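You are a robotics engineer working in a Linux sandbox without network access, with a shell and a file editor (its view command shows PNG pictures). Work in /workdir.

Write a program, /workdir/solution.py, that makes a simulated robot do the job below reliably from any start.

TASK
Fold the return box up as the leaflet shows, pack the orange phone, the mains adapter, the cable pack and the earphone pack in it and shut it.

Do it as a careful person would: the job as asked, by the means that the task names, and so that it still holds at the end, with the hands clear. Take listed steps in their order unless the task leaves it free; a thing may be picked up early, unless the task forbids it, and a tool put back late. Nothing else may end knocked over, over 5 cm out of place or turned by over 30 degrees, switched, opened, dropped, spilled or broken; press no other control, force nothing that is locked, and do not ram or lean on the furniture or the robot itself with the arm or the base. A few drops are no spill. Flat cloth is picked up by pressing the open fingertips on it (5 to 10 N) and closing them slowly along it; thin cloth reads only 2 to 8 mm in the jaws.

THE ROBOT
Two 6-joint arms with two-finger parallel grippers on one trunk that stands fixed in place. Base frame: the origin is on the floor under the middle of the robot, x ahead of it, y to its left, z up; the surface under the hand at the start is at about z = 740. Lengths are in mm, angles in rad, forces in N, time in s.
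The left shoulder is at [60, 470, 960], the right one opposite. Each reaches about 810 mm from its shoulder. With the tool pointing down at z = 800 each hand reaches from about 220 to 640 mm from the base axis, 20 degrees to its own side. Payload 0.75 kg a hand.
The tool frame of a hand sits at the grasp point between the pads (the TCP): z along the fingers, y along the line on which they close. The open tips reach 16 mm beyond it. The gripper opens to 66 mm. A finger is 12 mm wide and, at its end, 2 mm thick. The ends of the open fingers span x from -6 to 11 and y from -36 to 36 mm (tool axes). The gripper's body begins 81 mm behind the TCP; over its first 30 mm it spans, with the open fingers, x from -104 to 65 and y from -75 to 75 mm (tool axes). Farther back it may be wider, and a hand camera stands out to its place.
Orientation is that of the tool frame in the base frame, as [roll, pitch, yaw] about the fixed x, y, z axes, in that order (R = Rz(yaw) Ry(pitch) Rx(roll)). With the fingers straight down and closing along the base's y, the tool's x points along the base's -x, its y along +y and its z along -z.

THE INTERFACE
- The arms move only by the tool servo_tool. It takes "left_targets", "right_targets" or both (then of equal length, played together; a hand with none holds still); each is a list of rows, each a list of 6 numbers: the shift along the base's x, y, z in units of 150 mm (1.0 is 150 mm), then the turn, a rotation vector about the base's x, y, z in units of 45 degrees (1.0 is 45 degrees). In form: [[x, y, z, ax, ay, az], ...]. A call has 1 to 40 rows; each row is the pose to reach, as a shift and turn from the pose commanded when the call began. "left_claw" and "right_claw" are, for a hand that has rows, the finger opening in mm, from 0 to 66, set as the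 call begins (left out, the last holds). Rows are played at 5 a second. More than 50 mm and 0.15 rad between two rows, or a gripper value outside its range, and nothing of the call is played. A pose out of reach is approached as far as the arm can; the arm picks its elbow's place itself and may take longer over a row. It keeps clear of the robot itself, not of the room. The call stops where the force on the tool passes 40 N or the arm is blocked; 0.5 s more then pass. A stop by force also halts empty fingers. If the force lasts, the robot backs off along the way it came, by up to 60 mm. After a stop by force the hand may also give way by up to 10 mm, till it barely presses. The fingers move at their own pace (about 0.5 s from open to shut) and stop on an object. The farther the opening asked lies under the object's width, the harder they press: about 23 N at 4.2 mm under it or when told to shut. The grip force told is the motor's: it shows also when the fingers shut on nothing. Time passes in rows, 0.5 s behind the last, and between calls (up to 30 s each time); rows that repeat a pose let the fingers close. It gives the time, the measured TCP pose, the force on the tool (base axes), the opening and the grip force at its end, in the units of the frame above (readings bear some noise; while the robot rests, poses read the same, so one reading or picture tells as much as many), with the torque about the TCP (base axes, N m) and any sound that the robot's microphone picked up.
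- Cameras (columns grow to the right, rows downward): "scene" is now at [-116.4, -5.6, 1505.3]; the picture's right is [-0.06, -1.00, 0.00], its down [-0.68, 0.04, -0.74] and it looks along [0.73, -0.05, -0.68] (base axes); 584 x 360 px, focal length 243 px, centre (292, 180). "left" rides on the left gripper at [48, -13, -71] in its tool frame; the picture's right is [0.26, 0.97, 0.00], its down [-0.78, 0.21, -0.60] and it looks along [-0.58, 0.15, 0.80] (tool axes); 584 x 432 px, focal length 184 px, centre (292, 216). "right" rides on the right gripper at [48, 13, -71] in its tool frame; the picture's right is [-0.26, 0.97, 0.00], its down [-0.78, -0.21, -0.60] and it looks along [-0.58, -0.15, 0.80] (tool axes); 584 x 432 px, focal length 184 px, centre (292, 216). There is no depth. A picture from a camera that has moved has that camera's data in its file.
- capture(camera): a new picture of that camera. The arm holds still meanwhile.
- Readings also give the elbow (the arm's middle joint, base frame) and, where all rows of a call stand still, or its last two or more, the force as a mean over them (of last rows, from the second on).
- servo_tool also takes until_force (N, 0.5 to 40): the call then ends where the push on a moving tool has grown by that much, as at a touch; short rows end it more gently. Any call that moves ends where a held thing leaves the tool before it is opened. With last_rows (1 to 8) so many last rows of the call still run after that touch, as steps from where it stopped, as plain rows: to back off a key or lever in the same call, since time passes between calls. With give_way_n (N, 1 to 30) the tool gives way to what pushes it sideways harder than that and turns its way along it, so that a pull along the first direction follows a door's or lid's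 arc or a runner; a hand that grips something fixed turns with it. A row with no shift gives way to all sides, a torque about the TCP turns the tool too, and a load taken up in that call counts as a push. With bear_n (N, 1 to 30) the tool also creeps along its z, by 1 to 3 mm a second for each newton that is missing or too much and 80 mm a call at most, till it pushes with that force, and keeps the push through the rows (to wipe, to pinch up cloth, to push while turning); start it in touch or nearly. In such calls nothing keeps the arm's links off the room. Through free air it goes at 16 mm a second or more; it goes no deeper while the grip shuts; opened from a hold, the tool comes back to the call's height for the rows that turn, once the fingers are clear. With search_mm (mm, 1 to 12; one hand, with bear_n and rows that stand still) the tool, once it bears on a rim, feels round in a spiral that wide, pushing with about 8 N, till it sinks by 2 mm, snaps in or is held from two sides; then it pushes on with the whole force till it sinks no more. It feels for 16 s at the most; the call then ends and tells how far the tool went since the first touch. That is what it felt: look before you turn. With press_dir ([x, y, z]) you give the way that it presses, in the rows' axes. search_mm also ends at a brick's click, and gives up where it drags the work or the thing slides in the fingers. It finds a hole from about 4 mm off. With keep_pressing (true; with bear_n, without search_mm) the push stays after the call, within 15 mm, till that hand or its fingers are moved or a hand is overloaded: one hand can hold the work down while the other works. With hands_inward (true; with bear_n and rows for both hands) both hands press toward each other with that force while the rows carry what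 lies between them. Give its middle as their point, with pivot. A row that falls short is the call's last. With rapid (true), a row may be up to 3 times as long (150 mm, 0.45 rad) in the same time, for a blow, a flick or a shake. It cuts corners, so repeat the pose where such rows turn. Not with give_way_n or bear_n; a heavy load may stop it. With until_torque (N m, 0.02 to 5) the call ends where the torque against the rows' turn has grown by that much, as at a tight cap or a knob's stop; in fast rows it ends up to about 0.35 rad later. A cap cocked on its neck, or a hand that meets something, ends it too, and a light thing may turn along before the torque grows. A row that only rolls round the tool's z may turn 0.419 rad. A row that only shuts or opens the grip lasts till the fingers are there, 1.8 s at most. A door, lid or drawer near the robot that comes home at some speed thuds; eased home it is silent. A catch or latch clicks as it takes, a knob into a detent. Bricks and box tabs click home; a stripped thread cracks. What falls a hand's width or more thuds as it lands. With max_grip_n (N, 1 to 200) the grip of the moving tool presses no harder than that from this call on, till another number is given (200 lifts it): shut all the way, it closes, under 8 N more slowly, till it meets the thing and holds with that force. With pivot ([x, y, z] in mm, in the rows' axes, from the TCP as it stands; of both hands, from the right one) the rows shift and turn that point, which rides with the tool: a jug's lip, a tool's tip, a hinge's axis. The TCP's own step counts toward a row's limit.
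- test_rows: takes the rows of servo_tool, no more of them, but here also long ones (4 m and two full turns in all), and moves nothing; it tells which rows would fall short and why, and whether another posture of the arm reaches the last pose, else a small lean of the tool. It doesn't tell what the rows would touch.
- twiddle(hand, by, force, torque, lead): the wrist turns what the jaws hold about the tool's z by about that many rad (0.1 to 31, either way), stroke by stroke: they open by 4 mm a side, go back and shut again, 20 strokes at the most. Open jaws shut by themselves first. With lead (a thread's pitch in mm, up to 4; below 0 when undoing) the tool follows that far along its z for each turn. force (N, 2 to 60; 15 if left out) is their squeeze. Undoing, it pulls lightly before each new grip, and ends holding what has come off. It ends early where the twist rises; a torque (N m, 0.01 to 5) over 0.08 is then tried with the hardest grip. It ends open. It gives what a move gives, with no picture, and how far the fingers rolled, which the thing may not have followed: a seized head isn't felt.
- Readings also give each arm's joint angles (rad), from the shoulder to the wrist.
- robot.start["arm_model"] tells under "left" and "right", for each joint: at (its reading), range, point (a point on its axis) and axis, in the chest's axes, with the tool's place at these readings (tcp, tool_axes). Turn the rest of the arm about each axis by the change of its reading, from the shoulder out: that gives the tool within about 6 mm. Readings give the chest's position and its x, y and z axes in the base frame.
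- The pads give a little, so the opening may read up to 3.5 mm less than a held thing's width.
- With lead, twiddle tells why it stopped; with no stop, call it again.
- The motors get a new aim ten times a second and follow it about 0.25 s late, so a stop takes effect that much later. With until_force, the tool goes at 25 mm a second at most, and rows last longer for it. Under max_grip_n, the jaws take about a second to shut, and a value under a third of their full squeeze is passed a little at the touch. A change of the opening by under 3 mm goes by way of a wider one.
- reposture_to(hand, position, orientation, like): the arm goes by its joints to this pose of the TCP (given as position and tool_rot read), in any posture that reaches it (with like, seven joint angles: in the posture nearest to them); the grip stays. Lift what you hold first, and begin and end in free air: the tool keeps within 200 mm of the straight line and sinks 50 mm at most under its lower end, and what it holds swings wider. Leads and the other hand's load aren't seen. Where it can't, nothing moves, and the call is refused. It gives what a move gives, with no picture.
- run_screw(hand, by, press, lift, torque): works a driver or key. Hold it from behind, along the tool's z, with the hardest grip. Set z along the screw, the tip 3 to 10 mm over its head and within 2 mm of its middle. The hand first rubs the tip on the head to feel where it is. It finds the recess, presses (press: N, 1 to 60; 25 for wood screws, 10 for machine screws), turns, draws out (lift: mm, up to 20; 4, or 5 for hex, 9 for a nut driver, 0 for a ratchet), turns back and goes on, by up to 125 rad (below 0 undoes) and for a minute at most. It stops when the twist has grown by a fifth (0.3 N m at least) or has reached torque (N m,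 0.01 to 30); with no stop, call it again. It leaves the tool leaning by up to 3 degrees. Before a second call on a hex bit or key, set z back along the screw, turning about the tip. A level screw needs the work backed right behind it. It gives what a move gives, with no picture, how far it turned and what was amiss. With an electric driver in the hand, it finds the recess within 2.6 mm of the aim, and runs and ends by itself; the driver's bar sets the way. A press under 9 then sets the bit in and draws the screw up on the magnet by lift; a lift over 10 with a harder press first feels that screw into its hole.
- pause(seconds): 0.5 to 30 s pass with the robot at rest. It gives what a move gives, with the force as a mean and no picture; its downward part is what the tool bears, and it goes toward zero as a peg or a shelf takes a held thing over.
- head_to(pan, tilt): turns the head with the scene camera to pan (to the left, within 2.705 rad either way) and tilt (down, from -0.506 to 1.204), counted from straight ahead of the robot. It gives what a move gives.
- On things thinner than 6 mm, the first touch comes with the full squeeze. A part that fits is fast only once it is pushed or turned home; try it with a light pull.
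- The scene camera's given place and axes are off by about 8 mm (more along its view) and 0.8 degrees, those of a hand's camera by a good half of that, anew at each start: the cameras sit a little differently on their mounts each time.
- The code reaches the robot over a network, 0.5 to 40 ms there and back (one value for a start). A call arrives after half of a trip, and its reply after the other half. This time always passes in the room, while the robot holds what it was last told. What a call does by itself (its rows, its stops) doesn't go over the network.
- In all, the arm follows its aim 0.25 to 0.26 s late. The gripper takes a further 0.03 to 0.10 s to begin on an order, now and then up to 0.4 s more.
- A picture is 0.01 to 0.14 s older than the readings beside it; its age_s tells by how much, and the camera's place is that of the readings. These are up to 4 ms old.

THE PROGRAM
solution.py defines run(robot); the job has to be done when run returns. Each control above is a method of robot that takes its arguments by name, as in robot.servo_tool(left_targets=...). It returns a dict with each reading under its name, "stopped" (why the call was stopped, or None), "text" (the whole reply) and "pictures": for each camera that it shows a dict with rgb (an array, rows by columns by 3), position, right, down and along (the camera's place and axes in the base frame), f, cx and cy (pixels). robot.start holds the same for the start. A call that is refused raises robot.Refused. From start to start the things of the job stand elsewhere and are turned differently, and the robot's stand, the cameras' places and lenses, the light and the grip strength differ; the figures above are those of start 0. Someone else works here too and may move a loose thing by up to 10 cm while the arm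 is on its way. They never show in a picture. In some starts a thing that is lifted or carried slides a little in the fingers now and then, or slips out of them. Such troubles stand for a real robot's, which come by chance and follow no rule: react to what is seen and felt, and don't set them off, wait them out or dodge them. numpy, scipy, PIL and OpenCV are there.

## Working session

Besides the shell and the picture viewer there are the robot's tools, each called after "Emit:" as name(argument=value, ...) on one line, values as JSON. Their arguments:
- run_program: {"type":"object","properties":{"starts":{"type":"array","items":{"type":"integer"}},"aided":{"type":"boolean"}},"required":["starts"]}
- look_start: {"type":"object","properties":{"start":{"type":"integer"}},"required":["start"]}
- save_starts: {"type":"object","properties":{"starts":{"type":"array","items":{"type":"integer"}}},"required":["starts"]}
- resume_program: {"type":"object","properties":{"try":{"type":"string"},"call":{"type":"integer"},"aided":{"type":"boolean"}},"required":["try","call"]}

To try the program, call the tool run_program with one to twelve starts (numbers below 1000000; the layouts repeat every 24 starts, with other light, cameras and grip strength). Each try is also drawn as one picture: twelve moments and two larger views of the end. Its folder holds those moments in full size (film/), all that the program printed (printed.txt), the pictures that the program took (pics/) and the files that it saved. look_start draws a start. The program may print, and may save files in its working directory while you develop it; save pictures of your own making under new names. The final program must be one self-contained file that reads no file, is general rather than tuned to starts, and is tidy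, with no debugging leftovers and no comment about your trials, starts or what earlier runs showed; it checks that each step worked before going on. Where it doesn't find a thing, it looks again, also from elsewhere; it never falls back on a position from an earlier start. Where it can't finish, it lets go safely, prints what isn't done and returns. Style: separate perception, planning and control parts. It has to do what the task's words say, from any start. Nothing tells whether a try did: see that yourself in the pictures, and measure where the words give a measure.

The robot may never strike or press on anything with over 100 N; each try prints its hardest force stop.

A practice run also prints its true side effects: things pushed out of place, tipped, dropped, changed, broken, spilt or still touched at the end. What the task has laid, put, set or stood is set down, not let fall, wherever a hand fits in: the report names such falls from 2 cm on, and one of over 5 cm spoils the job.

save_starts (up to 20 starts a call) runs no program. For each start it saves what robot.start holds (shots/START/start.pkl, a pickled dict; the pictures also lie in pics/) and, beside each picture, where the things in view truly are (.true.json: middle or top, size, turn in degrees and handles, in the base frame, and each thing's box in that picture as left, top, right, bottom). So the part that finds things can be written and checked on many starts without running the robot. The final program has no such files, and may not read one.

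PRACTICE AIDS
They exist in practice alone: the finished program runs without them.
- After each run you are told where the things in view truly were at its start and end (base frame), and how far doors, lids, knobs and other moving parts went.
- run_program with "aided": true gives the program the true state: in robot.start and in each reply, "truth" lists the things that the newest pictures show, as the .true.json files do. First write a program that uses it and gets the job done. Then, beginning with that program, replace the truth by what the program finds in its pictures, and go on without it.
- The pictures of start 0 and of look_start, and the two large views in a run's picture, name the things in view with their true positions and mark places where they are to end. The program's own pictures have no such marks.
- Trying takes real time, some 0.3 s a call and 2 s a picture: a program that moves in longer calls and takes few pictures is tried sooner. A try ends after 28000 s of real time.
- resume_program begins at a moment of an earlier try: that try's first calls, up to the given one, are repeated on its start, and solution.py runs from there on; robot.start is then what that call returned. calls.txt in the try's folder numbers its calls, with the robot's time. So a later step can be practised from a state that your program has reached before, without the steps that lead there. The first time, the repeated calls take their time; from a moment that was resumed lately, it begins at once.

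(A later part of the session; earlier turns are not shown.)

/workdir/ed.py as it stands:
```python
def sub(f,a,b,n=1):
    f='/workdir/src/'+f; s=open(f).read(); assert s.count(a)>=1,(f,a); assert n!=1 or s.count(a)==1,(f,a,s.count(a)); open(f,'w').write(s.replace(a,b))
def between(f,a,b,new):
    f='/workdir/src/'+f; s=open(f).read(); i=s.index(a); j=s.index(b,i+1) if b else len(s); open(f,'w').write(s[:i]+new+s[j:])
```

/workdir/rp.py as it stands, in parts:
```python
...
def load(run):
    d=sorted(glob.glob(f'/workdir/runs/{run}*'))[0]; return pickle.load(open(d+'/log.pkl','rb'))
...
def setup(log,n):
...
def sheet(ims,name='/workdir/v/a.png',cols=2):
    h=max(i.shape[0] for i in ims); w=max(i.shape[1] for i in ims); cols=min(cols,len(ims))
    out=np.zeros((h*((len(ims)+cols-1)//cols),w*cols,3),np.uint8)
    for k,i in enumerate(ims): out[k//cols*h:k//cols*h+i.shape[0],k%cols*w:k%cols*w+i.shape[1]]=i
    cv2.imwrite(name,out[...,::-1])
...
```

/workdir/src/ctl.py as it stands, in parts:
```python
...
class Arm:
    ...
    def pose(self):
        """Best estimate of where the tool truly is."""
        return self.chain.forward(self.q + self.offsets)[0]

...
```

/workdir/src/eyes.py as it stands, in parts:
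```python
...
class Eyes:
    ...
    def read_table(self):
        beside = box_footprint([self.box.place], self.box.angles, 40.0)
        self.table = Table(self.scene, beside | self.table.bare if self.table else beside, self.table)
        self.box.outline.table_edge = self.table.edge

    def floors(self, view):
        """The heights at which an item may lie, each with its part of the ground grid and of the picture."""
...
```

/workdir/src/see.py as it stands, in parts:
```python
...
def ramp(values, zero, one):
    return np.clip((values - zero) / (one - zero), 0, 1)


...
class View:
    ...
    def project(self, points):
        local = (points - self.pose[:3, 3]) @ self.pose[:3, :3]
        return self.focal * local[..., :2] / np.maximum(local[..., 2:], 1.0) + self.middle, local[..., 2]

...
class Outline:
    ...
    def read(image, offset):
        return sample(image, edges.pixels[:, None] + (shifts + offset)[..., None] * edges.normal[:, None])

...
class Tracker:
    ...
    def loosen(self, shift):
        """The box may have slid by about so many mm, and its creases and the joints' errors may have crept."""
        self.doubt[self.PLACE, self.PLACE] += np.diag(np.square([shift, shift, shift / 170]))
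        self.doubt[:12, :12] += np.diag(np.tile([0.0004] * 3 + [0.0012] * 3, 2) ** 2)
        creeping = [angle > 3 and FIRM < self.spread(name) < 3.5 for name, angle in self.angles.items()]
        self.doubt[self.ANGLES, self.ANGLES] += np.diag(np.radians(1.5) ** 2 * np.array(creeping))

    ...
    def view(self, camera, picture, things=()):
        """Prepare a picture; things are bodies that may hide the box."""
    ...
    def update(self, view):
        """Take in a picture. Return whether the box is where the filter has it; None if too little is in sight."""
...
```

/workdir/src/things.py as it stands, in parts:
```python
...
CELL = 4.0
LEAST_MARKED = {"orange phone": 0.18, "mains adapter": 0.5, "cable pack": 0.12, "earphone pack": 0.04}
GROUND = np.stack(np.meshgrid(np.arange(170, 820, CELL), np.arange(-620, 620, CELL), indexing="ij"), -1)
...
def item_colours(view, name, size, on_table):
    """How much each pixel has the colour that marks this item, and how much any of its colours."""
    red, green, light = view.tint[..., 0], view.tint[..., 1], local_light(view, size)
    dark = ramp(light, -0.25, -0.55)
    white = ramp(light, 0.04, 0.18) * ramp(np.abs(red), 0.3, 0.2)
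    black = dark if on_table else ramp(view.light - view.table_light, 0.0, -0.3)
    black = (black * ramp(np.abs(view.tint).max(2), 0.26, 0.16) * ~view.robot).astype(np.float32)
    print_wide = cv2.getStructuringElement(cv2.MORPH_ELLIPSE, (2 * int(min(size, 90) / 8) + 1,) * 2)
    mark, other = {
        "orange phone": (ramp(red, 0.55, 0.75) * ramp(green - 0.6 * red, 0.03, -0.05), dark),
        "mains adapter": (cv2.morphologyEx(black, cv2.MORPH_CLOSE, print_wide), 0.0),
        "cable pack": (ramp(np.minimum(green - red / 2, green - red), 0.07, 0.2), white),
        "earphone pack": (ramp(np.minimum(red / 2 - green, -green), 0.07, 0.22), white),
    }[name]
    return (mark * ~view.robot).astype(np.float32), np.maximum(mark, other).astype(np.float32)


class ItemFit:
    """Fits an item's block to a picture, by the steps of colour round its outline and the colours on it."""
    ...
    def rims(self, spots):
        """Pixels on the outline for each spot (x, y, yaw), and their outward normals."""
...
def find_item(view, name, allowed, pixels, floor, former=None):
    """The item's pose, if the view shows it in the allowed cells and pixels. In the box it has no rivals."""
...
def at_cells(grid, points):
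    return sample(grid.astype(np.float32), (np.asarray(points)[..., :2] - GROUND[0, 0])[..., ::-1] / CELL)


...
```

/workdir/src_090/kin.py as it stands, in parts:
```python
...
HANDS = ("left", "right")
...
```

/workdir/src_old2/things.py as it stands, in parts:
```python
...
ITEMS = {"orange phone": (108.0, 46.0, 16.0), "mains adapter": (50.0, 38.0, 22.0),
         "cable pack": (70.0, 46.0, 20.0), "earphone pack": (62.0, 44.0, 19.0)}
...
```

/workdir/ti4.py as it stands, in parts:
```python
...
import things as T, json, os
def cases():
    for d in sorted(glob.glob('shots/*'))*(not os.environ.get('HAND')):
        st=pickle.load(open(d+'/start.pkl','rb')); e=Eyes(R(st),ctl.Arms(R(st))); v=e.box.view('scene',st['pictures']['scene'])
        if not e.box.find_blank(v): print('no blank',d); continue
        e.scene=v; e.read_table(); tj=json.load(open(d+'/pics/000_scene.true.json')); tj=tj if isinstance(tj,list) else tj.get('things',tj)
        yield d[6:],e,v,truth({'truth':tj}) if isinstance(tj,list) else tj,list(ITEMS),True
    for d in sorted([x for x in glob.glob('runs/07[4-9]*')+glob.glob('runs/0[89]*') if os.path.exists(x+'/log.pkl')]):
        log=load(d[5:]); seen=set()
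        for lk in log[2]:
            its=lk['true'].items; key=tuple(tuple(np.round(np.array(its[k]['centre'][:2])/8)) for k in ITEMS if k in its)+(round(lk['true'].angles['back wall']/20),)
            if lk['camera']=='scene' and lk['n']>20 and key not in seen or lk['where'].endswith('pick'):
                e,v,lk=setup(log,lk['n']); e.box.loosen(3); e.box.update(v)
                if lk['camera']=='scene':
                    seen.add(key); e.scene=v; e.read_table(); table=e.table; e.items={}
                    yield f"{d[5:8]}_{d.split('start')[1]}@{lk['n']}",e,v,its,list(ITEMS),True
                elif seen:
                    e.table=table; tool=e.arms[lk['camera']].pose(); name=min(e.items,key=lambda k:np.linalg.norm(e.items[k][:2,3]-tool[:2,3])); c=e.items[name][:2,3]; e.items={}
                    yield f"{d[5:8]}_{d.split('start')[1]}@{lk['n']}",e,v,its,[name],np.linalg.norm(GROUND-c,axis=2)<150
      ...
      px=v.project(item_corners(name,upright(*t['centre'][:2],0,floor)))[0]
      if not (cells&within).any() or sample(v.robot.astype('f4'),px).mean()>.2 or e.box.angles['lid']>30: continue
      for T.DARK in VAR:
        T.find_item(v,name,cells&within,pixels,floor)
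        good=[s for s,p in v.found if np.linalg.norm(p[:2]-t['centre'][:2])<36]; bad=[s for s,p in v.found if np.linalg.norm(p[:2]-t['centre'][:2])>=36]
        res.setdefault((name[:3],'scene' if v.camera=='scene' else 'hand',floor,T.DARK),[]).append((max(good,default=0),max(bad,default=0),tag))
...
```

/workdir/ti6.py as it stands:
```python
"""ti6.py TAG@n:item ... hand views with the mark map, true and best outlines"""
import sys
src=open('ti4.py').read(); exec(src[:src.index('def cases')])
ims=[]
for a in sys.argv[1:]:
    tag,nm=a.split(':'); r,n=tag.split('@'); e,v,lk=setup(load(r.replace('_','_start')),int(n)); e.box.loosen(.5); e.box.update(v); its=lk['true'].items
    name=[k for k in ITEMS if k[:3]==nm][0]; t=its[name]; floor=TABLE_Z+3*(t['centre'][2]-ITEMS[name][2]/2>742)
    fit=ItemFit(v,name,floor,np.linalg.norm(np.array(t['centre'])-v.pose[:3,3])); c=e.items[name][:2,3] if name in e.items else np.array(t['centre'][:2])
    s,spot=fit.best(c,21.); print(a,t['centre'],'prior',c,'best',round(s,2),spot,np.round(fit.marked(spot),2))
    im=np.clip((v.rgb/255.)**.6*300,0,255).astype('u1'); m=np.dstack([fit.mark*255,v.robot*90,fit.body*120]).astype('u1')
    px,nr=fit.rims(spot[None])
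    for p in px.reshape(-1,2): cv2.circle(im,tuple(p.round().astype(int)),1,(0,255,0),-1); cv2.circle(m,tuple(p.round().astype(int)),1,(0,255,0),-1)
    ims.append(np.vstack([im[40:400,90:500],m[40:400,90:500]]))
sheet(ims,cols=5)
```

```bash
cd /workdir && sed -i "s/glob.glob('runs\/07\[4-9\]\*')+glob.glob('runs\/0\[89\]\*')/glob.glob('runs\/090*')+glob.glob('runs\/089*')/" ti4.py && time timeout 560 python ti4.py mai "[0]"
```

```text
mai hand 740.0 0 36 true 0.00(090_154@882) 0.00(090_154@890) 0.00(090_154@898) 0.00(090_154@906) 0.00(090_154@914) 0.00(090_154@922) | false 0.08/0.92(090_150@628) 0.00/0.82(090_148@654) 0.00/0.84(090_148@656)
mai scene 740.0 0 103 true 0.00(090_152@57) 0.00(090_153@513) 0.00(090_154@42) 0.00(090_154@819) 0.00(090_154@863) 0.00(090_154@846) | false 0.79/1.24(090_149@658) 0.76/0.00(090_154@880) 0.75/1.17(090_166@719)
mai scene 743.0 0 14 true 0.97(090_151@749) 0.98(090_149@702) 1.01(090_166@780) 1.03(090_157@743) 1.03(090_150@651) 1.07(090_151@715) | false 0.74/1.14(090_156@652) 0.00/1.20(090_148@669) 0.00/1.07(090_148@679)
real	1m47.743s
user	2m39.438s
sys	0m6.074s
```

```bash
cd /workdir && cat > ti8.py <<'E'
"""ti8.py TAG@n:item ... scene views with the mark map and candidates"""
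import sys
src=open('ti4.py').read(); exec(src[:src.index('def cases')])
ims=[]
for a in sys.argv[1:]:
    tag,nm=a.split(':'); r,n=tag.split('@'); e,v,lk=setup(load(r.replace('_','_start')),int(n)); e.box.loosen(3); e.box.update(v); its=lk['true'].items
    e.scene=v; e.read_table(); name=[k for k in ITEMS if k[:3]==nm][0]; t=its[name]
    floor,cells,pixels=e.floors(v)[int(t['centre'][2]-ITEMS[name][2]/2>742)]
    T.find_item(v,name,cells,pixels,floor); print(a,t['centre'],'edge',round(e.table.edge),[(round(s,2),round(float(i),2),round(float(o),2),p.round(1)) for s,i,o,p in v.raw])
    fit=ItemFit(v,name,floor,np.linalg.norm(np.array(t['centre'])-v.pose[:3,3]))
    im=np.clip((v.rgb/255.)**.6*300,0,255).astype('u1'); m=np.dstack([fit.mark*255,pixels*90,v.robot*120]).astype('u1')
    c=v.project(np.array(t['centre'],float))[0].astype(int); k=6; sl=np.s_[max(c[1]-28,0):c[1]+28,c[0]-36:c[0]+36]
    im,m=(cv2.resize(x[sl],None,fx=k,fy=k,interpolation=0) for x in (im,m))
    for s,i,o,spot in v.raw:
        for p in fit.rims(spot[None])[0].reshape(-1,2): cv2.circle(im,tuple(((p+.5-[sl[1].start,sl[0].start])*k).round().astype(int)),1,(0,255,0),-1)
    ims.append(np.vstack([im,m]))
sheet(ims,cols=4)
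E
python ti8.py 090_152@57:mai 090_153@513:mai 090_154@42:mai 090_154@880:mai
```

```text
090_152@57:mai [311.0, 296.0, 751.0] edge 245 [(np.float32(1.09), 0.5, 0.0, array([306.6, 293.1,   1.3])), (np.float32(0.67), 0.32, 0.0, array([545.5, 511.5,   2.2])), (np.float32(0.72), 0.17, 0.01, array([ 480.2, -371.3,    2. ])), (np.float32(0.68), 0.53, 0.1, array([ 744.8, -284.5,    2.8])), (np.float32(0.78), 0.06, 0.0, array([463.5, 278.2,   2.4]))]
090_153@513:mai [301.0, 373.0, 751.0] edge 256 [(np.float32(1.15), 0.48, 0.0, array([307.9, 372.3,   0.5])), (np.float32(0.64), 0.33, 0.01, array([559. , 509.7,   2.2])), (np.float32(0.72), 0.5, 0.07, array([363.8,  -4.7,   2. ])), (np.float32(0.6), 0.4, 0.1, array([502.6, -21.6,   0.5])), (np.float32(0.53), 0.48, 0.23, array([419.2, -16.9,   2.5]))]
090_154@42:mai [295.0, 336.0, 751.0] edge 248 [(np.float32(1.01), 0.36, 0.0, array([296.8, 329.1,   1.4])), (np.float32(0.61), 0.27, 0.01, array([550.1, 453.7,   0.6])), (np.float32(0.93), 0.31, 0.0, array([ 302.4, -526.8,    2.2])), (np.float32(0.66), 0.1, 0.01, array([ 599.7, -388.1,    3.1])), (np.float32(0.74), 0.07, 0.0, array([403.5, 298.6,   2. ]))]
090_154@880:mai [295.0, 336.0, 751.0] edge 247 [(np.float32(0.83), 0.61, 0.09, array([ 550.8, -154.7,    3. ])), (np.float32(1.06), 0.44, 0.0, array([299.1, 330.1,   1.4])), (np.float32(0.63), 0.62, 0.08, array([ 536.8, -151.2,    0. ])), (np.float32(0.95), 0.33, 0.01, array([ 301.7, -526.8,    2.2])), (np.float32(0.59), 0.24, 0.03, array([575.6, 462.5,   0.6]))]
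```

View /workdir/v/a.png

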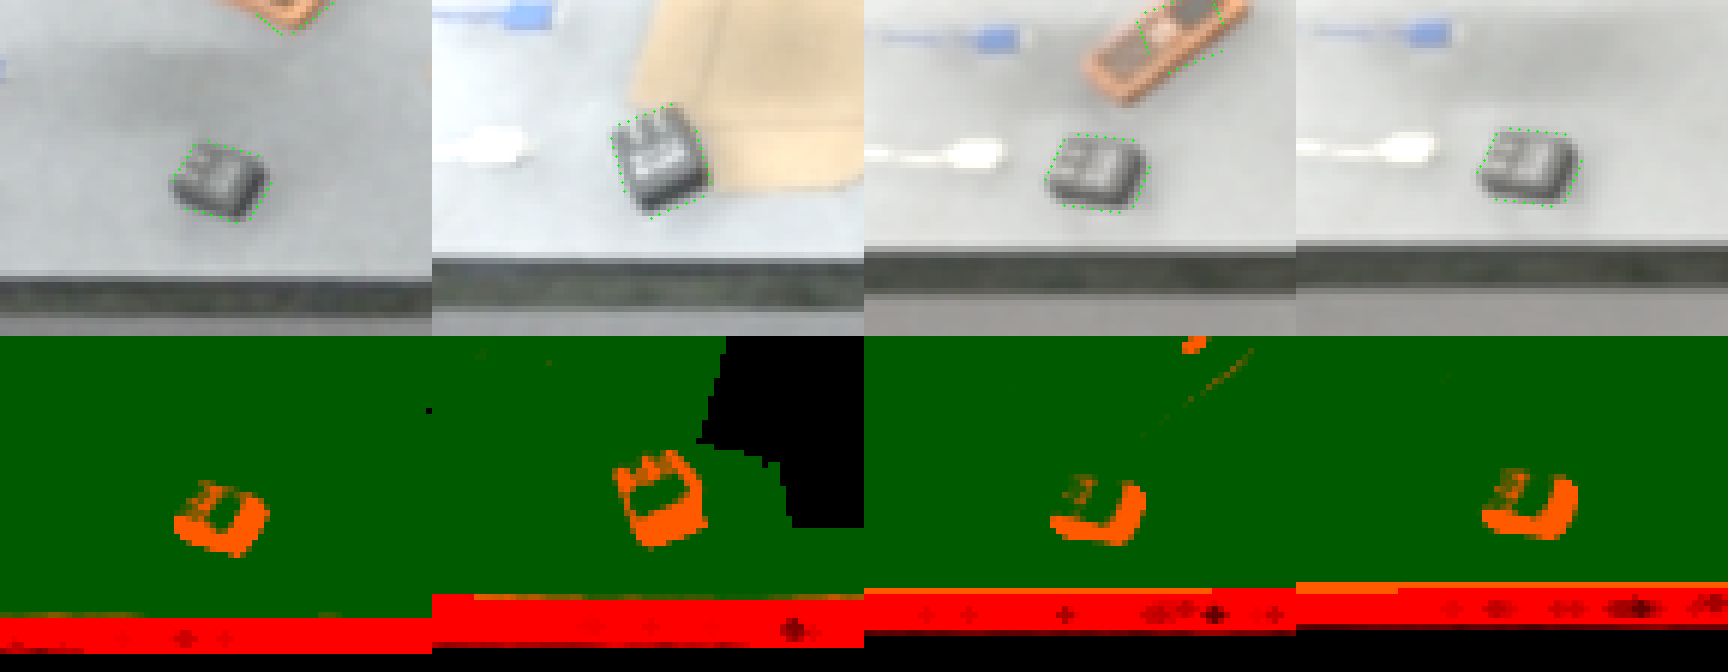

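```bash
cd /workdir && python - <<'E'
s=open('ti4.py').read()
s=s.replace("for T.DARK in VAR:\n","for T.DARK in VAR:\n        T.LEAST_MARKED['mains adapter']=T.DARK or T.LEAST_MARKED['mains adapter']\n").replace("glob.glob('runs/090*')+glob.glob('runs/089*')","glob.glob('runs/09*')+glob.glob('runs/08[5-9]*')")
s=s.replace("      if not (cells&within).any()","      if v.camera!='scene' and not at_cells(within,np.array(t['centre'])): continue\n      if not (cells&within).any()")
open('ti4.py','w').write(s)
E
time timeout 570 python ti4.py mai "[0.25]"
```

```text
mai hand 740.0 0.25 30 true 0.59(090_149@679) 0.62(090_157@704) 0.72(090_152@31) 0.76(090_166@31) 0.76(090_154@31) 0.78(090_153@44) | false 0.85/0.76(090_154@31) 0.76/0.94(090_152@29) 0.74/0.82(090_154@29)
mai scene 740.0 0.25 113 true 0.94(3) 1.00(090_154@819) 1.01(090_154@42) 1.01(090_154@863) 1.02(090_154@846) 1.06(090_154@880) | false 0.79/1.24(090_149@658) 0.76/1.06(090_154@880) 0.75/1.17(090_166@719)
mai scene 743.0 0.25 14 true 0.97(090_151@749) 0.98(090_149@702) 1.01(090_166@780) 1.03(090_157@743) 1.03(090_150@651) 1.07(090_151@715) | false 0.86/1.10(090_166@770) 0.86/1.20(090_148@669) 0.86/1.11(090_157@733)
real	2m19.:00s
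user	3m21.597s
sys	0m6.046s
```

```bash
cd /workdir && python ti6.py 090_149@679:mai 090_157@704:mai 090_154@31:mai 090_152@31:mai; grep -h -B2 -A3 "679l\|704l" runs/090_start149*/out.txt runs/090_start157*/out.txt | cut -c1-150 | head -30
```

```text
090_149@679:mai [451.0, 285.0, 751.0] prior [450.66 282.97] best 0.65 [450.   282.12   2.34] [0.98 0.17]
090_157@704:mai [312.0, 338.0, 751.0] prior [307.53 338.72] best 0.64 [308.19 338.53   2.55] [0.97 0.09]
090_154@31:mai [358.0, 210.0, 751.0] prior [357.53 202.53] best 0.82 [357.34 202.34   0.64] [0.96 0.1 ]
090_152@31:mai [345.0, 265.0, 751.0] prior [340.19 264.69] best 0.74 [340.09 264.31   2.85] [0.97 0.06]
  677l 80/0.90 e2,-3,0.8 flap65?:70 pick
    item mains l [451, 285, 751] t0 e-0,-2,1 [1.19, 1.19]
  679l 39/1.00 e2,-3,0.8 pick
    item mains l [451, 285, 751] t0 e-1,-3,3 [0.77, 0.77]
  684l 162/0.85 e2,-3,0.6 regauge
    held mains guess [361, 62, 840] t1 e1,-1,2 z840 slid 0.0
--
  702l 63/0.98 e0,-2,0.4 pick
    item mains l [312, 338, 751] t0 e-4,1,-0 [1.1, 1.1]
  704l 53/1.00 e0,-2,0.4 pick
    item mains l [312, 338, 751] t0 e-4,1,-0 [0.76, 0.76]
  715s 306/0.97 e-1,-1,0.6 flap66?:70 
- pack the mains adapter @715
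```

View /workdir/v/a.png

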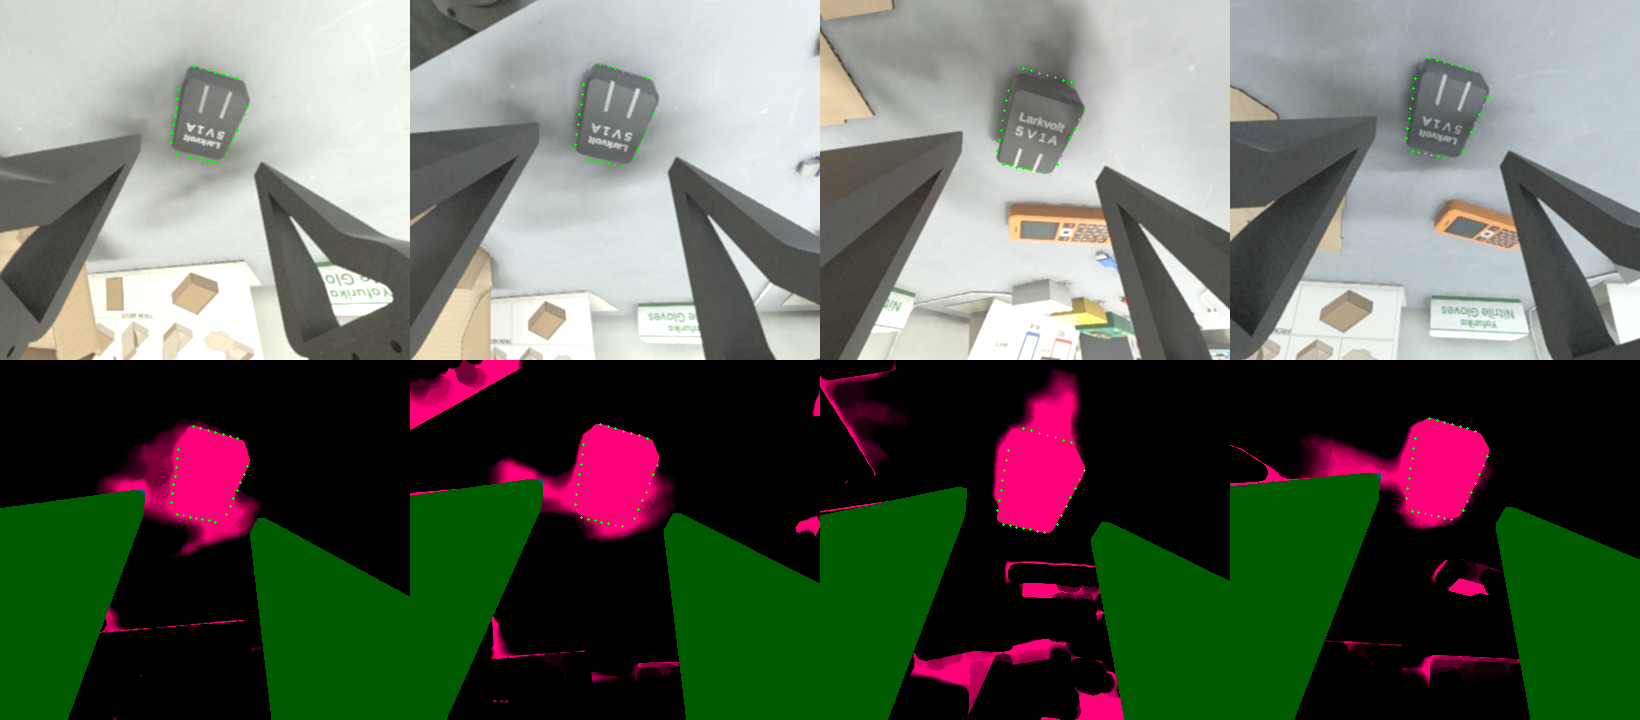

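```bash
cd /workdir && python - <<'E'
from ed import *
sub('things.py','"mains adapter": 0.5,','"mains adapter": 0.27,')
sub('things.py','''    dark = ramp(light, -0.25, -0.55)
''','''    dark = ramp(light + DARK * (view.camera in HANDS), -0.25, -0.55)
''')
s=open('ti4.py').read()
s=s.replace("        T.LEAST_MARKED['mains adapter']=T.DARK or T.LEAST_MARKED['mains adapter']\n","").replace("glob.glob('runs/09*')+glob.glob('runs/08[5-9]*')","glob.glob('runs/09*')+glob.glob('runs/08*')")
open('ti4.py','w').write(s)
E
time HAND=1 timeout 570 python ti4.py mai,ora "[0,0.15,0.3,0.45]"
```

```text
mai hand 740.0 0 112 true 0.49(080_105@46) 0.55(083_127@739) 0.56(080_117@46) 0.59(090_149@679) 0.59(080_117@57) 0.62(090_157@704) | false 0.86/0.76(083_130@31) 0.85/0.76(090_154@31) 0.81/0.97(084_147@44)
mai hand 740.0 0.15 112 true 0.00(083_127@739) 0.51(080_105@46) 0.64(080_105@44) 0.65(080_105@55) 0.67(080_105@758) 0.70(084_133@733) | false 0.88/0.80(090_154@31) 0.85/0.80(083_130@29) 0.84/1.00(084_147@44)
mai hand 740.0 0.3 112 true 0.00(080_105@46) 0.00(083_127@739) 0.00(084_133@718) 0.00(084_133@733) 0.00(084_133@737) 0.00(084_133@739) | false 0.82/0.71(090_154@29) 0.79/1.07(083_121@33) 0.76/1.12(083_121@29)
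mai hand 740.0 0.45 112 true 0.00(080_105@44) 0.00(080_105@46) 0.00(080_105@55) 0.00(080_105@756) 0.00(080_112@633) 0.00(080_112@648) | false 0.00/0.00(080_105@44) 0.00/0.00(080_105@46) 0.00/0.00(080_105@55)
mai hand 743.0 0 2 true 0.96(084_139@677) 1.06(084_139@679) | false 0.87/0.96(084_139@677) 0.87/1.06(084_139@679)
mai hand 743.0 0.15 2 true 0.96(084_139@677) 1.06(084_139@679) | false 0.87/0.96(084_139@677) 0.87/1.06(084_139@679)
mai hand 743.0 0.3 2 true 0.96(084_139@677) 1.06(084_139@679) | false 0.87/0.96(084_139@677) 0.87/1.06(084_139@679)
mai hand 743.0 0.45 2 true 0.96(084_139@677) 1.06(084_139@679) | false 0.87/0.96(084_139@677) 0.87/1.06(084_139@679)
ora hand 740.0 0 63 true 0.75(080_105@741) 0.80(084_129@732) 0.83(090_156@611) 0.94(083_121@718) 0.95(080_105@739) 0.98(090_151@685) | false 0.59/1.01(083_121@720) 0.00/1.24(080_105@29) 0.00/1.13(080_105@31)
ora hand 740.0 0.15 63 true 0.78(080_105@741) 0.87(084_129@732) 0.95(090_156@611) 1.03(080_112@618) 1.04(083_121@718) 1.05(090_151@685) | false 0.67/1.18(083_121@720) 0.00/1.35(080_105@29) 0.00/1.22(080_105@31)
ora hand 740.0 0.3 63 true 0.81(080_105@741) 0.90(084_129@732) 1.03(090_156@611) 1.04(080_112@618) 1.08(083_121@718) 1.08(083_128@621) | false 0.74/1.30(083_121@720) 0.00/1.37(080_105@29) 0.00/1.30(080_105@31)
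ora hand 740.0 0.45 63 true 0.88(080_105@741) 0.96(084_129@732) 1.06(080_112@618) 1.07(090_156@611) 1.08(083_121@718) 1.10(083_128@621) | false 0.68/1.32(083_121@720) 0.00/1.37(080_105@29) 0.00/1.34(080_105@31)
real	6m0.824s
user	9m8.468s
sys	0m5.804s
```

```bash
cd /workdir && grep -n DARK src/things.py && sed -i 's/^ims=\[\]$/ims=[]; T.DARK=0.0/' ti6.py && python ti6.py 083_127@739:mai 084_133@733:mai 080_105@46:mai 080_117@46:mai
```

```text
25:    dark = ramp(light + DARK * (view.camera in HANDS), -0.25, -0.55)
083_127@739:mai [262.0, 248.0, 751.0] prior [321.81 289.03] best 0.27 [297.34 263.53   0.41] [0.47 0.02]
084_133@733:mai [312.0, 337.0, 751.0] prior [307.72 336.72] best 0.76 [307.06 336.72   1.02] [0.69 0.05]
080_105@46:mai [313.0, 267.0, 751.0] prior [319.5  343.19] best 0.22 [311.34 318.72   1.6 ] [0.34 0.28]
080_117@46:mai [376.0, 264.0, 751.0] prior [376.78 260.38] best 0.68 [376.97 259.72   2.35] [0.98 0.22]
```

View /workdir/v/a.png

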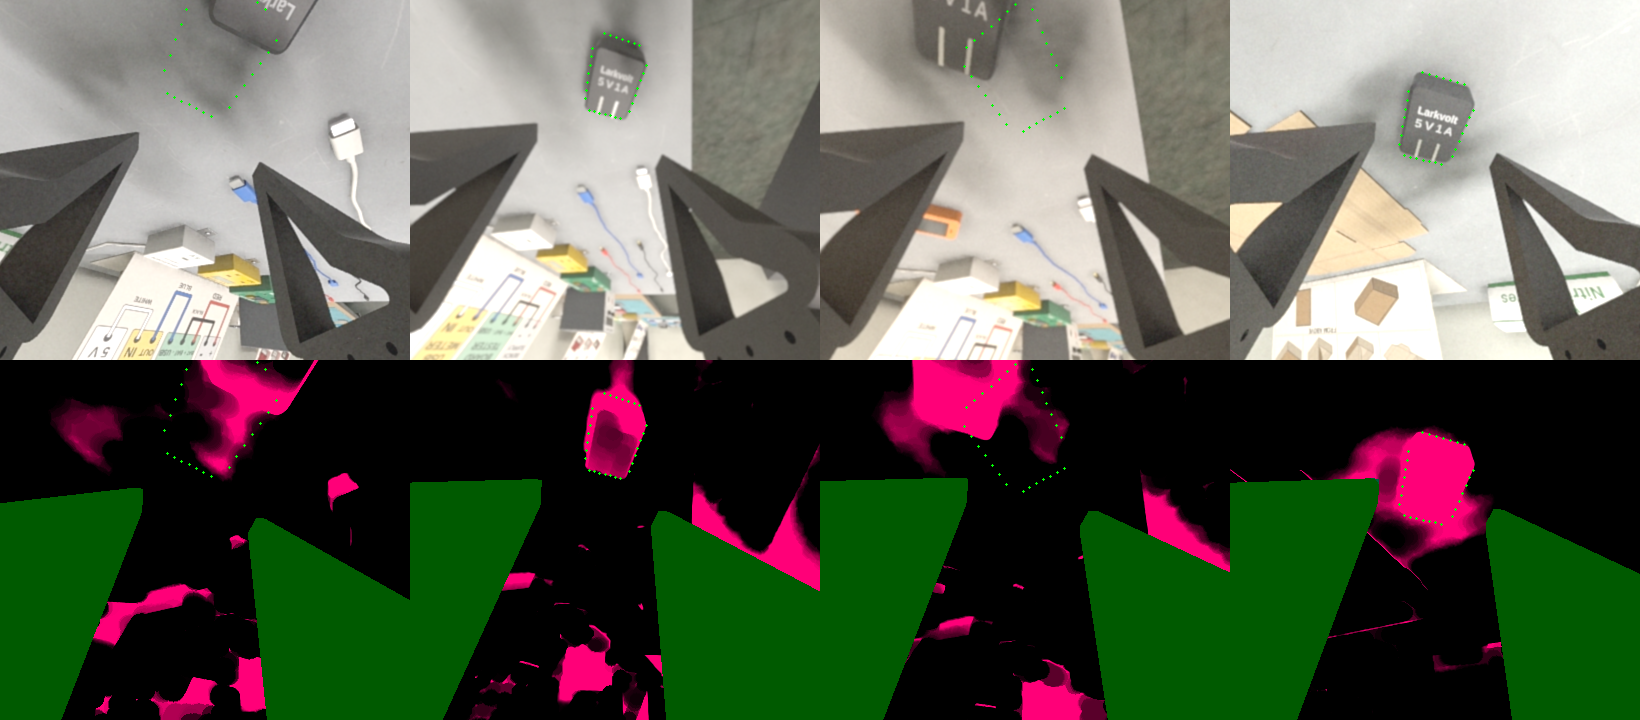

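```bash
cd /workdir && python - <<'E'
from ed import *
sub('things.py','''    dark = ramp(light + DARK * (view.camera in HANDS), -0.25, -0.55)
''','''    dark = ramp(light, -0.33, -0.63) if view.camera in HANDS else ramp(light, -0.25, -0.55)
''')
E
cat src/ctl.py
```

```text
import re
from kin import *

ROW_UNITS = np.array([150.0] * 3 + [np.pi / 4] * 3)
STIFFNESS = np.array([140.0, 380.0, 320.0, 20.0, 55.0, 15.0])


class Arm:
    """One soft arm: what it reads, what it was told, and how far it trails."""

    def __init__(self, start, hand):
        self.hand = hand
        self.chain = Chain(start, hand)
        self.offsets = np.zeros(6)
        self.q = self.chain.zero.copy()
        self.read(start)
        self.slip = np.zeros(6)
        self.contact = np.array([4.0, 0.0, 16.0])
        self.trail = np.r_[np.zeros(6), np.ones(6), 2.9, 1.5, 10.0, 10.0]
        self.doubt = np.diag(np.r_[[4.0] * 3, [0.01] * 3, [0.5, 0.2, 0.3, 0.6, 0.6, 0.6], 0.8, 1.5, 15, 15] ** 2)
        self.told = self.command(self.q, self.slip)
        self.goal = self.pose()
        self.push = np.zeros(3)
        self.free = True

    def read(self, reply):
        h = self.hand
        self.q, _ = self.chain.solve(read_pose(reply, h), np.array(reply[h + "_joint angles"])[self.chain.used])
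        self.opening = reply[h + "_gripper_width"]
        self.force = np.array(reply[h + "_contact_force"])
        self.grip = reply[h + "_finger_force"]

    def pose(self):
        """Best estimate of where the tool truly is."""
        return self.chain.forward(self.q + self.offsets)[0]

    def recalibrate(self, offsets):
        """Take new joint errors without moving the arm."""
        q = self.chain.solve(self.goal, self.q + self.offsets)[0] - self.offsets
        self.offsets = offsets.copy()
        self.goal = self.chain.forward(q + offsets)[0]

    def shapes(self):
        """The hand's and the arm's convex parts in the base frame."""
        links = []
        tool, _ = self.chain.forward(self.q + self.offsets, links)
        joints, cube = [*links[0][[1, 2, 4]], apply(tool, [0, 0, -160])], block((-32, 32), (-32, 32), (-32, 32))
        return ([apply(tool, part) for part in hand_parts(self.opening)]
                + [np.vstack([a + cube, b + cube]) for a, b in zip(joints, joints[1:])])

    def compliance(self):
        """How far the tool gives way, in mm for each newton."""
        jac = self.chain.forward(self.q)[1][:3]
        return jac @ np.diag(1e-3 / STIFFNESS) @ jac.T

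    def weight_torques(self, q):
        links = []
        tool, jac = self.chain.forward(q, links)
        points, axes = links
        masses = ((0.8, (points[1] + points[2]) / 2, 1), (0.7, (points[2] + points[4]) / 2, 3),
                  (0.2, points[4], 4), (0.75, apply(tool, [-5, 0, -110]), 5))
        torques = np.zeros(6)
        for mass, centre, last in masses:
            torques[:last + 1] -= 9.81e-3 * mass * np.cross(axes, centre - points)[:last + 1, 2]
        return torques, tool, jac

    def lead_terms(self, q, slip):
        """How the command must lead the joints at q, as a linear map of the trail figures."""
        torques, tool, jac = self.weight_torques(q)
        friction = np.array([3, 6, 3, 4, 5, 4]) + np.array([0, 2, 1.7, 0, 0, 0]) * np.abs(torques)
        joints = np.c_[np.diag(friction * slip), -np.diag(torques)[:, 1:5]] * 1e-3
        return joints, tool, jac

    def command(self, q, slip, push=np.zeros(3)):
        """The pose to tell so that the joints come to q and the tool presses with push."""
        joints, tool, jac = self.lead_terms(q, slip)
        wrench = np.r_[push, np.cross(tool[:3, :3] @ self.contact, push)]
        lead = joints @ self.trail[6:] + jac.T @ wrench * 1e-3 / STIFFNESS
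        return displaced(self.chain.forward(q + lead)[0], self.trail[:6])

    def learn(self, moved):
        """Refine the trail figures from a move that ended in free air."""
        joints, _, jac = self.lead_terms(self.q, self.slip)
        terms = np.c_[np.eye(6), jac @ joints]
        error = difference(self.told, self.command(self.q, self.slip))
        band = np.array([3, 16, 9, 4, 5, 4]) * 1e-3
        loose = np.where(np.abs(moved) > 0.02, 0.15, 1.0) * band
        noise = jac @ np.diag(loose ** 2) @ jac.T + np.diag(np.r_[[0.5] * 3, [0.004] * 3] ** 2)
        self.doubt[:6, :6] += np.diag(np.r_[[0.4] * 3, [0.001] * 3] ** 2)
        gain = self.doubt @ terms.T @ np.linalg.inv(terms @ self.doubt @ terms.T + noise)
        self.trail += gain @ error
        self.doubt -= gain @ terms @ self.doubt

    def settle(self):
        """Take the place where the tool rests as its goal."""
        self.goal = frame(self.goal[:3, :3], self.pose()[:3, 3])

    def lose_track(self):
        """After a stop the arm is told to stay where it is."""
        self.slip = np.zeros(6)
        self.told = self.command(self.q, self.slip)
        self.doubt[:6, :6] += np.diag(np.r_[[3.0] * 3, [0.01] * 3] ** 2)
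        self.goal, self.push, self.free = self.pose(), np.zeros(3), False


def line(start, goal, speed=30.0):
    """Poses from start to goal, one for each row, speed in mm a row."""
    step = difference(goal, start)
    count = int(max(np.linalg.norm(step[:3]) / speed, np.linalg.norm(step[3:]) / min(0.11, speed / 100))) + 1
    return [displaced(start, step * (i + 1) / count) for i in range(count)]


class Arms:
    """Plays paths of true tool poses on both arms."""

    def __init__(self, robot):
        self.robot = robot
        self.arm = {h: Arm(robot.start, h) for h in HANDS}
        self.carrying, self.heard = False, ""

    def __getitem__(self, hand):
        return self.arm[hand]

    def follow(self, paths, claws=None, push=None, touch=(), rest=1, **extras):
        """Play the paths together. Hands in touch, or with a push, end against something."""
        push = push or {}
        count = max([len(p) for p in paths.values()] + [1]) + rest
        commands, moved = {}, {}
        for hand in paths:
            arm = self.arm[hand]
            path = [arm.chain.within_reach(pose, arm.contact) for pose in paths[hand]] or [arm.goal]
            path += [path[-1]] * (count - len(path))
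            pushes = np.atleast_2d(np.array(push.get(hand, np.zeros(3)), float))
            q, slip, commands[hand] = arm.q.copy(), arm.slip.copy(), []
            if not arm.free:
                q = arm.chain.solve(arm.goal, q + arm.offsets)[0] - arm.offsets
            marks = q.copy()
            for i, pose in enumerate(path):
                solved, miss = arm.chain.solve(pose, q + arm.offsets)
                if miss > 1.0:
                    raise Trouble(f"the {hand} hand cannot reach {pose[:3, 3].round()}")
                change = solved - arm.offsets - q
                marks = np.where(change * slip < 0, q, marks)
                slip = np.clip(slip + change / 0.002, -1, 1)
                q = q + change
                wanted = pushes[min(i, len(pushes) - 1)]
                force = wanted if i else (arm.push + wanted) / 2 if count > 1 else wanted
                commands[hand].append(arm.command(q, slip, force))
            moved[hand] = (q - marks, slip, path[-1], wanted)
        self.play(commands, claws or {}, extras)
        for hand, (travel, slip, goal, wanted) in moved.items():
            arm = self.arm[hand]
            arm.slip, arm.goal, arm.push = slip, goal, wanted
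            arm.free = hand not in touch and not wanted.any()
            if arm.free and np.linalg.norm(arm.force) < 26:
                arm.learn(travel)

    def take(self, reply):
        for arm in self.arm.values():
            arm.read(reply)
        self.heard += str(reply.get("heard") or "")

    def wait(self, seconds):
        self.take(self.robot.pause(seconds=seconds))

    def play(self, commands, claws, extras):
        """Send the commanded poses. A stop that only tells of card leaving the fingers is played through."""
        for hand in commands:
            commands[hand] = [self.arm[hand].told] + commands[hand]
        dense = {hand: [] for hand in commands}
        for i in range(1, len(next(iter(commands.values())))):
            steps = {h: difference(c[i], c[i - 1]) for h, c in commands.items()}
            parts = int(max(max(np.linalg.norm(s[:3]) / 49, np.linalg.norm(s[3:]) / 0.147) for s in steps.values())) + 1
            for hand, step in steps.items():
                dense[hand] += [displaced(commands[hand][i - 1], step * (k + 1) / parts) for k in range(parts)]
        first = 0
        while first < len(next(iter(dense.values()))):
            call, count = dict(extras), 40
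            for hand, poses in dense.items():
                turns = [np.linalg.norm(difference(p, self.arm[hand].told)[3:]) for p in poses[first:first + 40]]
                count = min([count] + [i for i, turn in enumerate(turns) if turn > 2.6])
            for hand, poses in dense.items():
                arm, chunk = self.arm[hand], poses[first:first + count]
                call[hand + "_targets"] = [(difference(p, arm.told) / ROW_UNITS).tolist() for p in chunk]
                arm.told = chunk[-1]
                if hand in claws and first == 0:
                    call[hand + "_claw"] = float(claws[hand])
            try:
                reply = self.robot.servo_tool(**call)
            except self.robot.Refused as refusal:
                reply = {**self.robot.pause(seconds=0.5), "stopped": f"refused: {refusal}"}
            self.take(reply)
            stopped = reply["stopped"]
            if stopped:
                for hand in dense:
                    self.arm[hand].lose_track()
                if "left the tool" in stopped and not self.carrying:
                    row = re.search(r"in row (\d+)", stopped)
                    first += int(row.group(1)) - 1 if row else 0
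                    return self.play({h: poses[min(first, len(poses) - 1):] for h, poses in dense.items()}, claws, extras)
                raise Trouble(stopped)
            first += count

    def nudge(self, hand, shifts, claw=None, **extras):
        """Shift the commanded pose as it stands, so that a press on something lasts."""
        arm = self.arm[hand]
        rows = [displaced(arm.told, np.r_[shift, 0, 0, 0][:6]) for shift in shifts]
        self.play({hand: rows}, {} if claw is None else {hand: claw}, extras)
        arm.free = False

    def go(self, goals, speed=30.0, **options):
        self.follow({h: line(self.arm[h].goal, g, speed) for h, g in goals.items()}, **options)

    def touch_down(self, hands, depth=25.0):
        """Lower the hands in short steps until each rests on something; tell which do."""
        first = {h: self.arm[h].goal[2, 3] for h in hands}
        steps = {h: float(np.clip(3.5 / np.linalg.inv(self.arm[h].compliance())[2, 2], 1.2, 3.0)) for h in hands}
        moving, landed, lags = list(hands), [], {h: [] for h in hands}
        while moving:
            self.follow({h: [raised(self.arm[h].goal, -steps[h])] for h in moving},
                        touch=moving, rest=0)
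            for hand in list(moving):
                arm = self.arm[hand]
                lags[hand].append((arm.pose()[2, 3] - arm.goal[2, 3], arm.force[2]))
                lag, force = np.array(lags[hand]).T
                if len(lag) > 2 and lag[-1] - lag[-3] > 1.4 * steps[hand] and force[-1] > 9.5:
                    landed.append(hand)
                if hand in landed or first[hand] - arm.goal[2, 3] > depth:
                    moving.remove(hand)
        for hand in landed:
            self.arm[hand].settle()
        return landed
```

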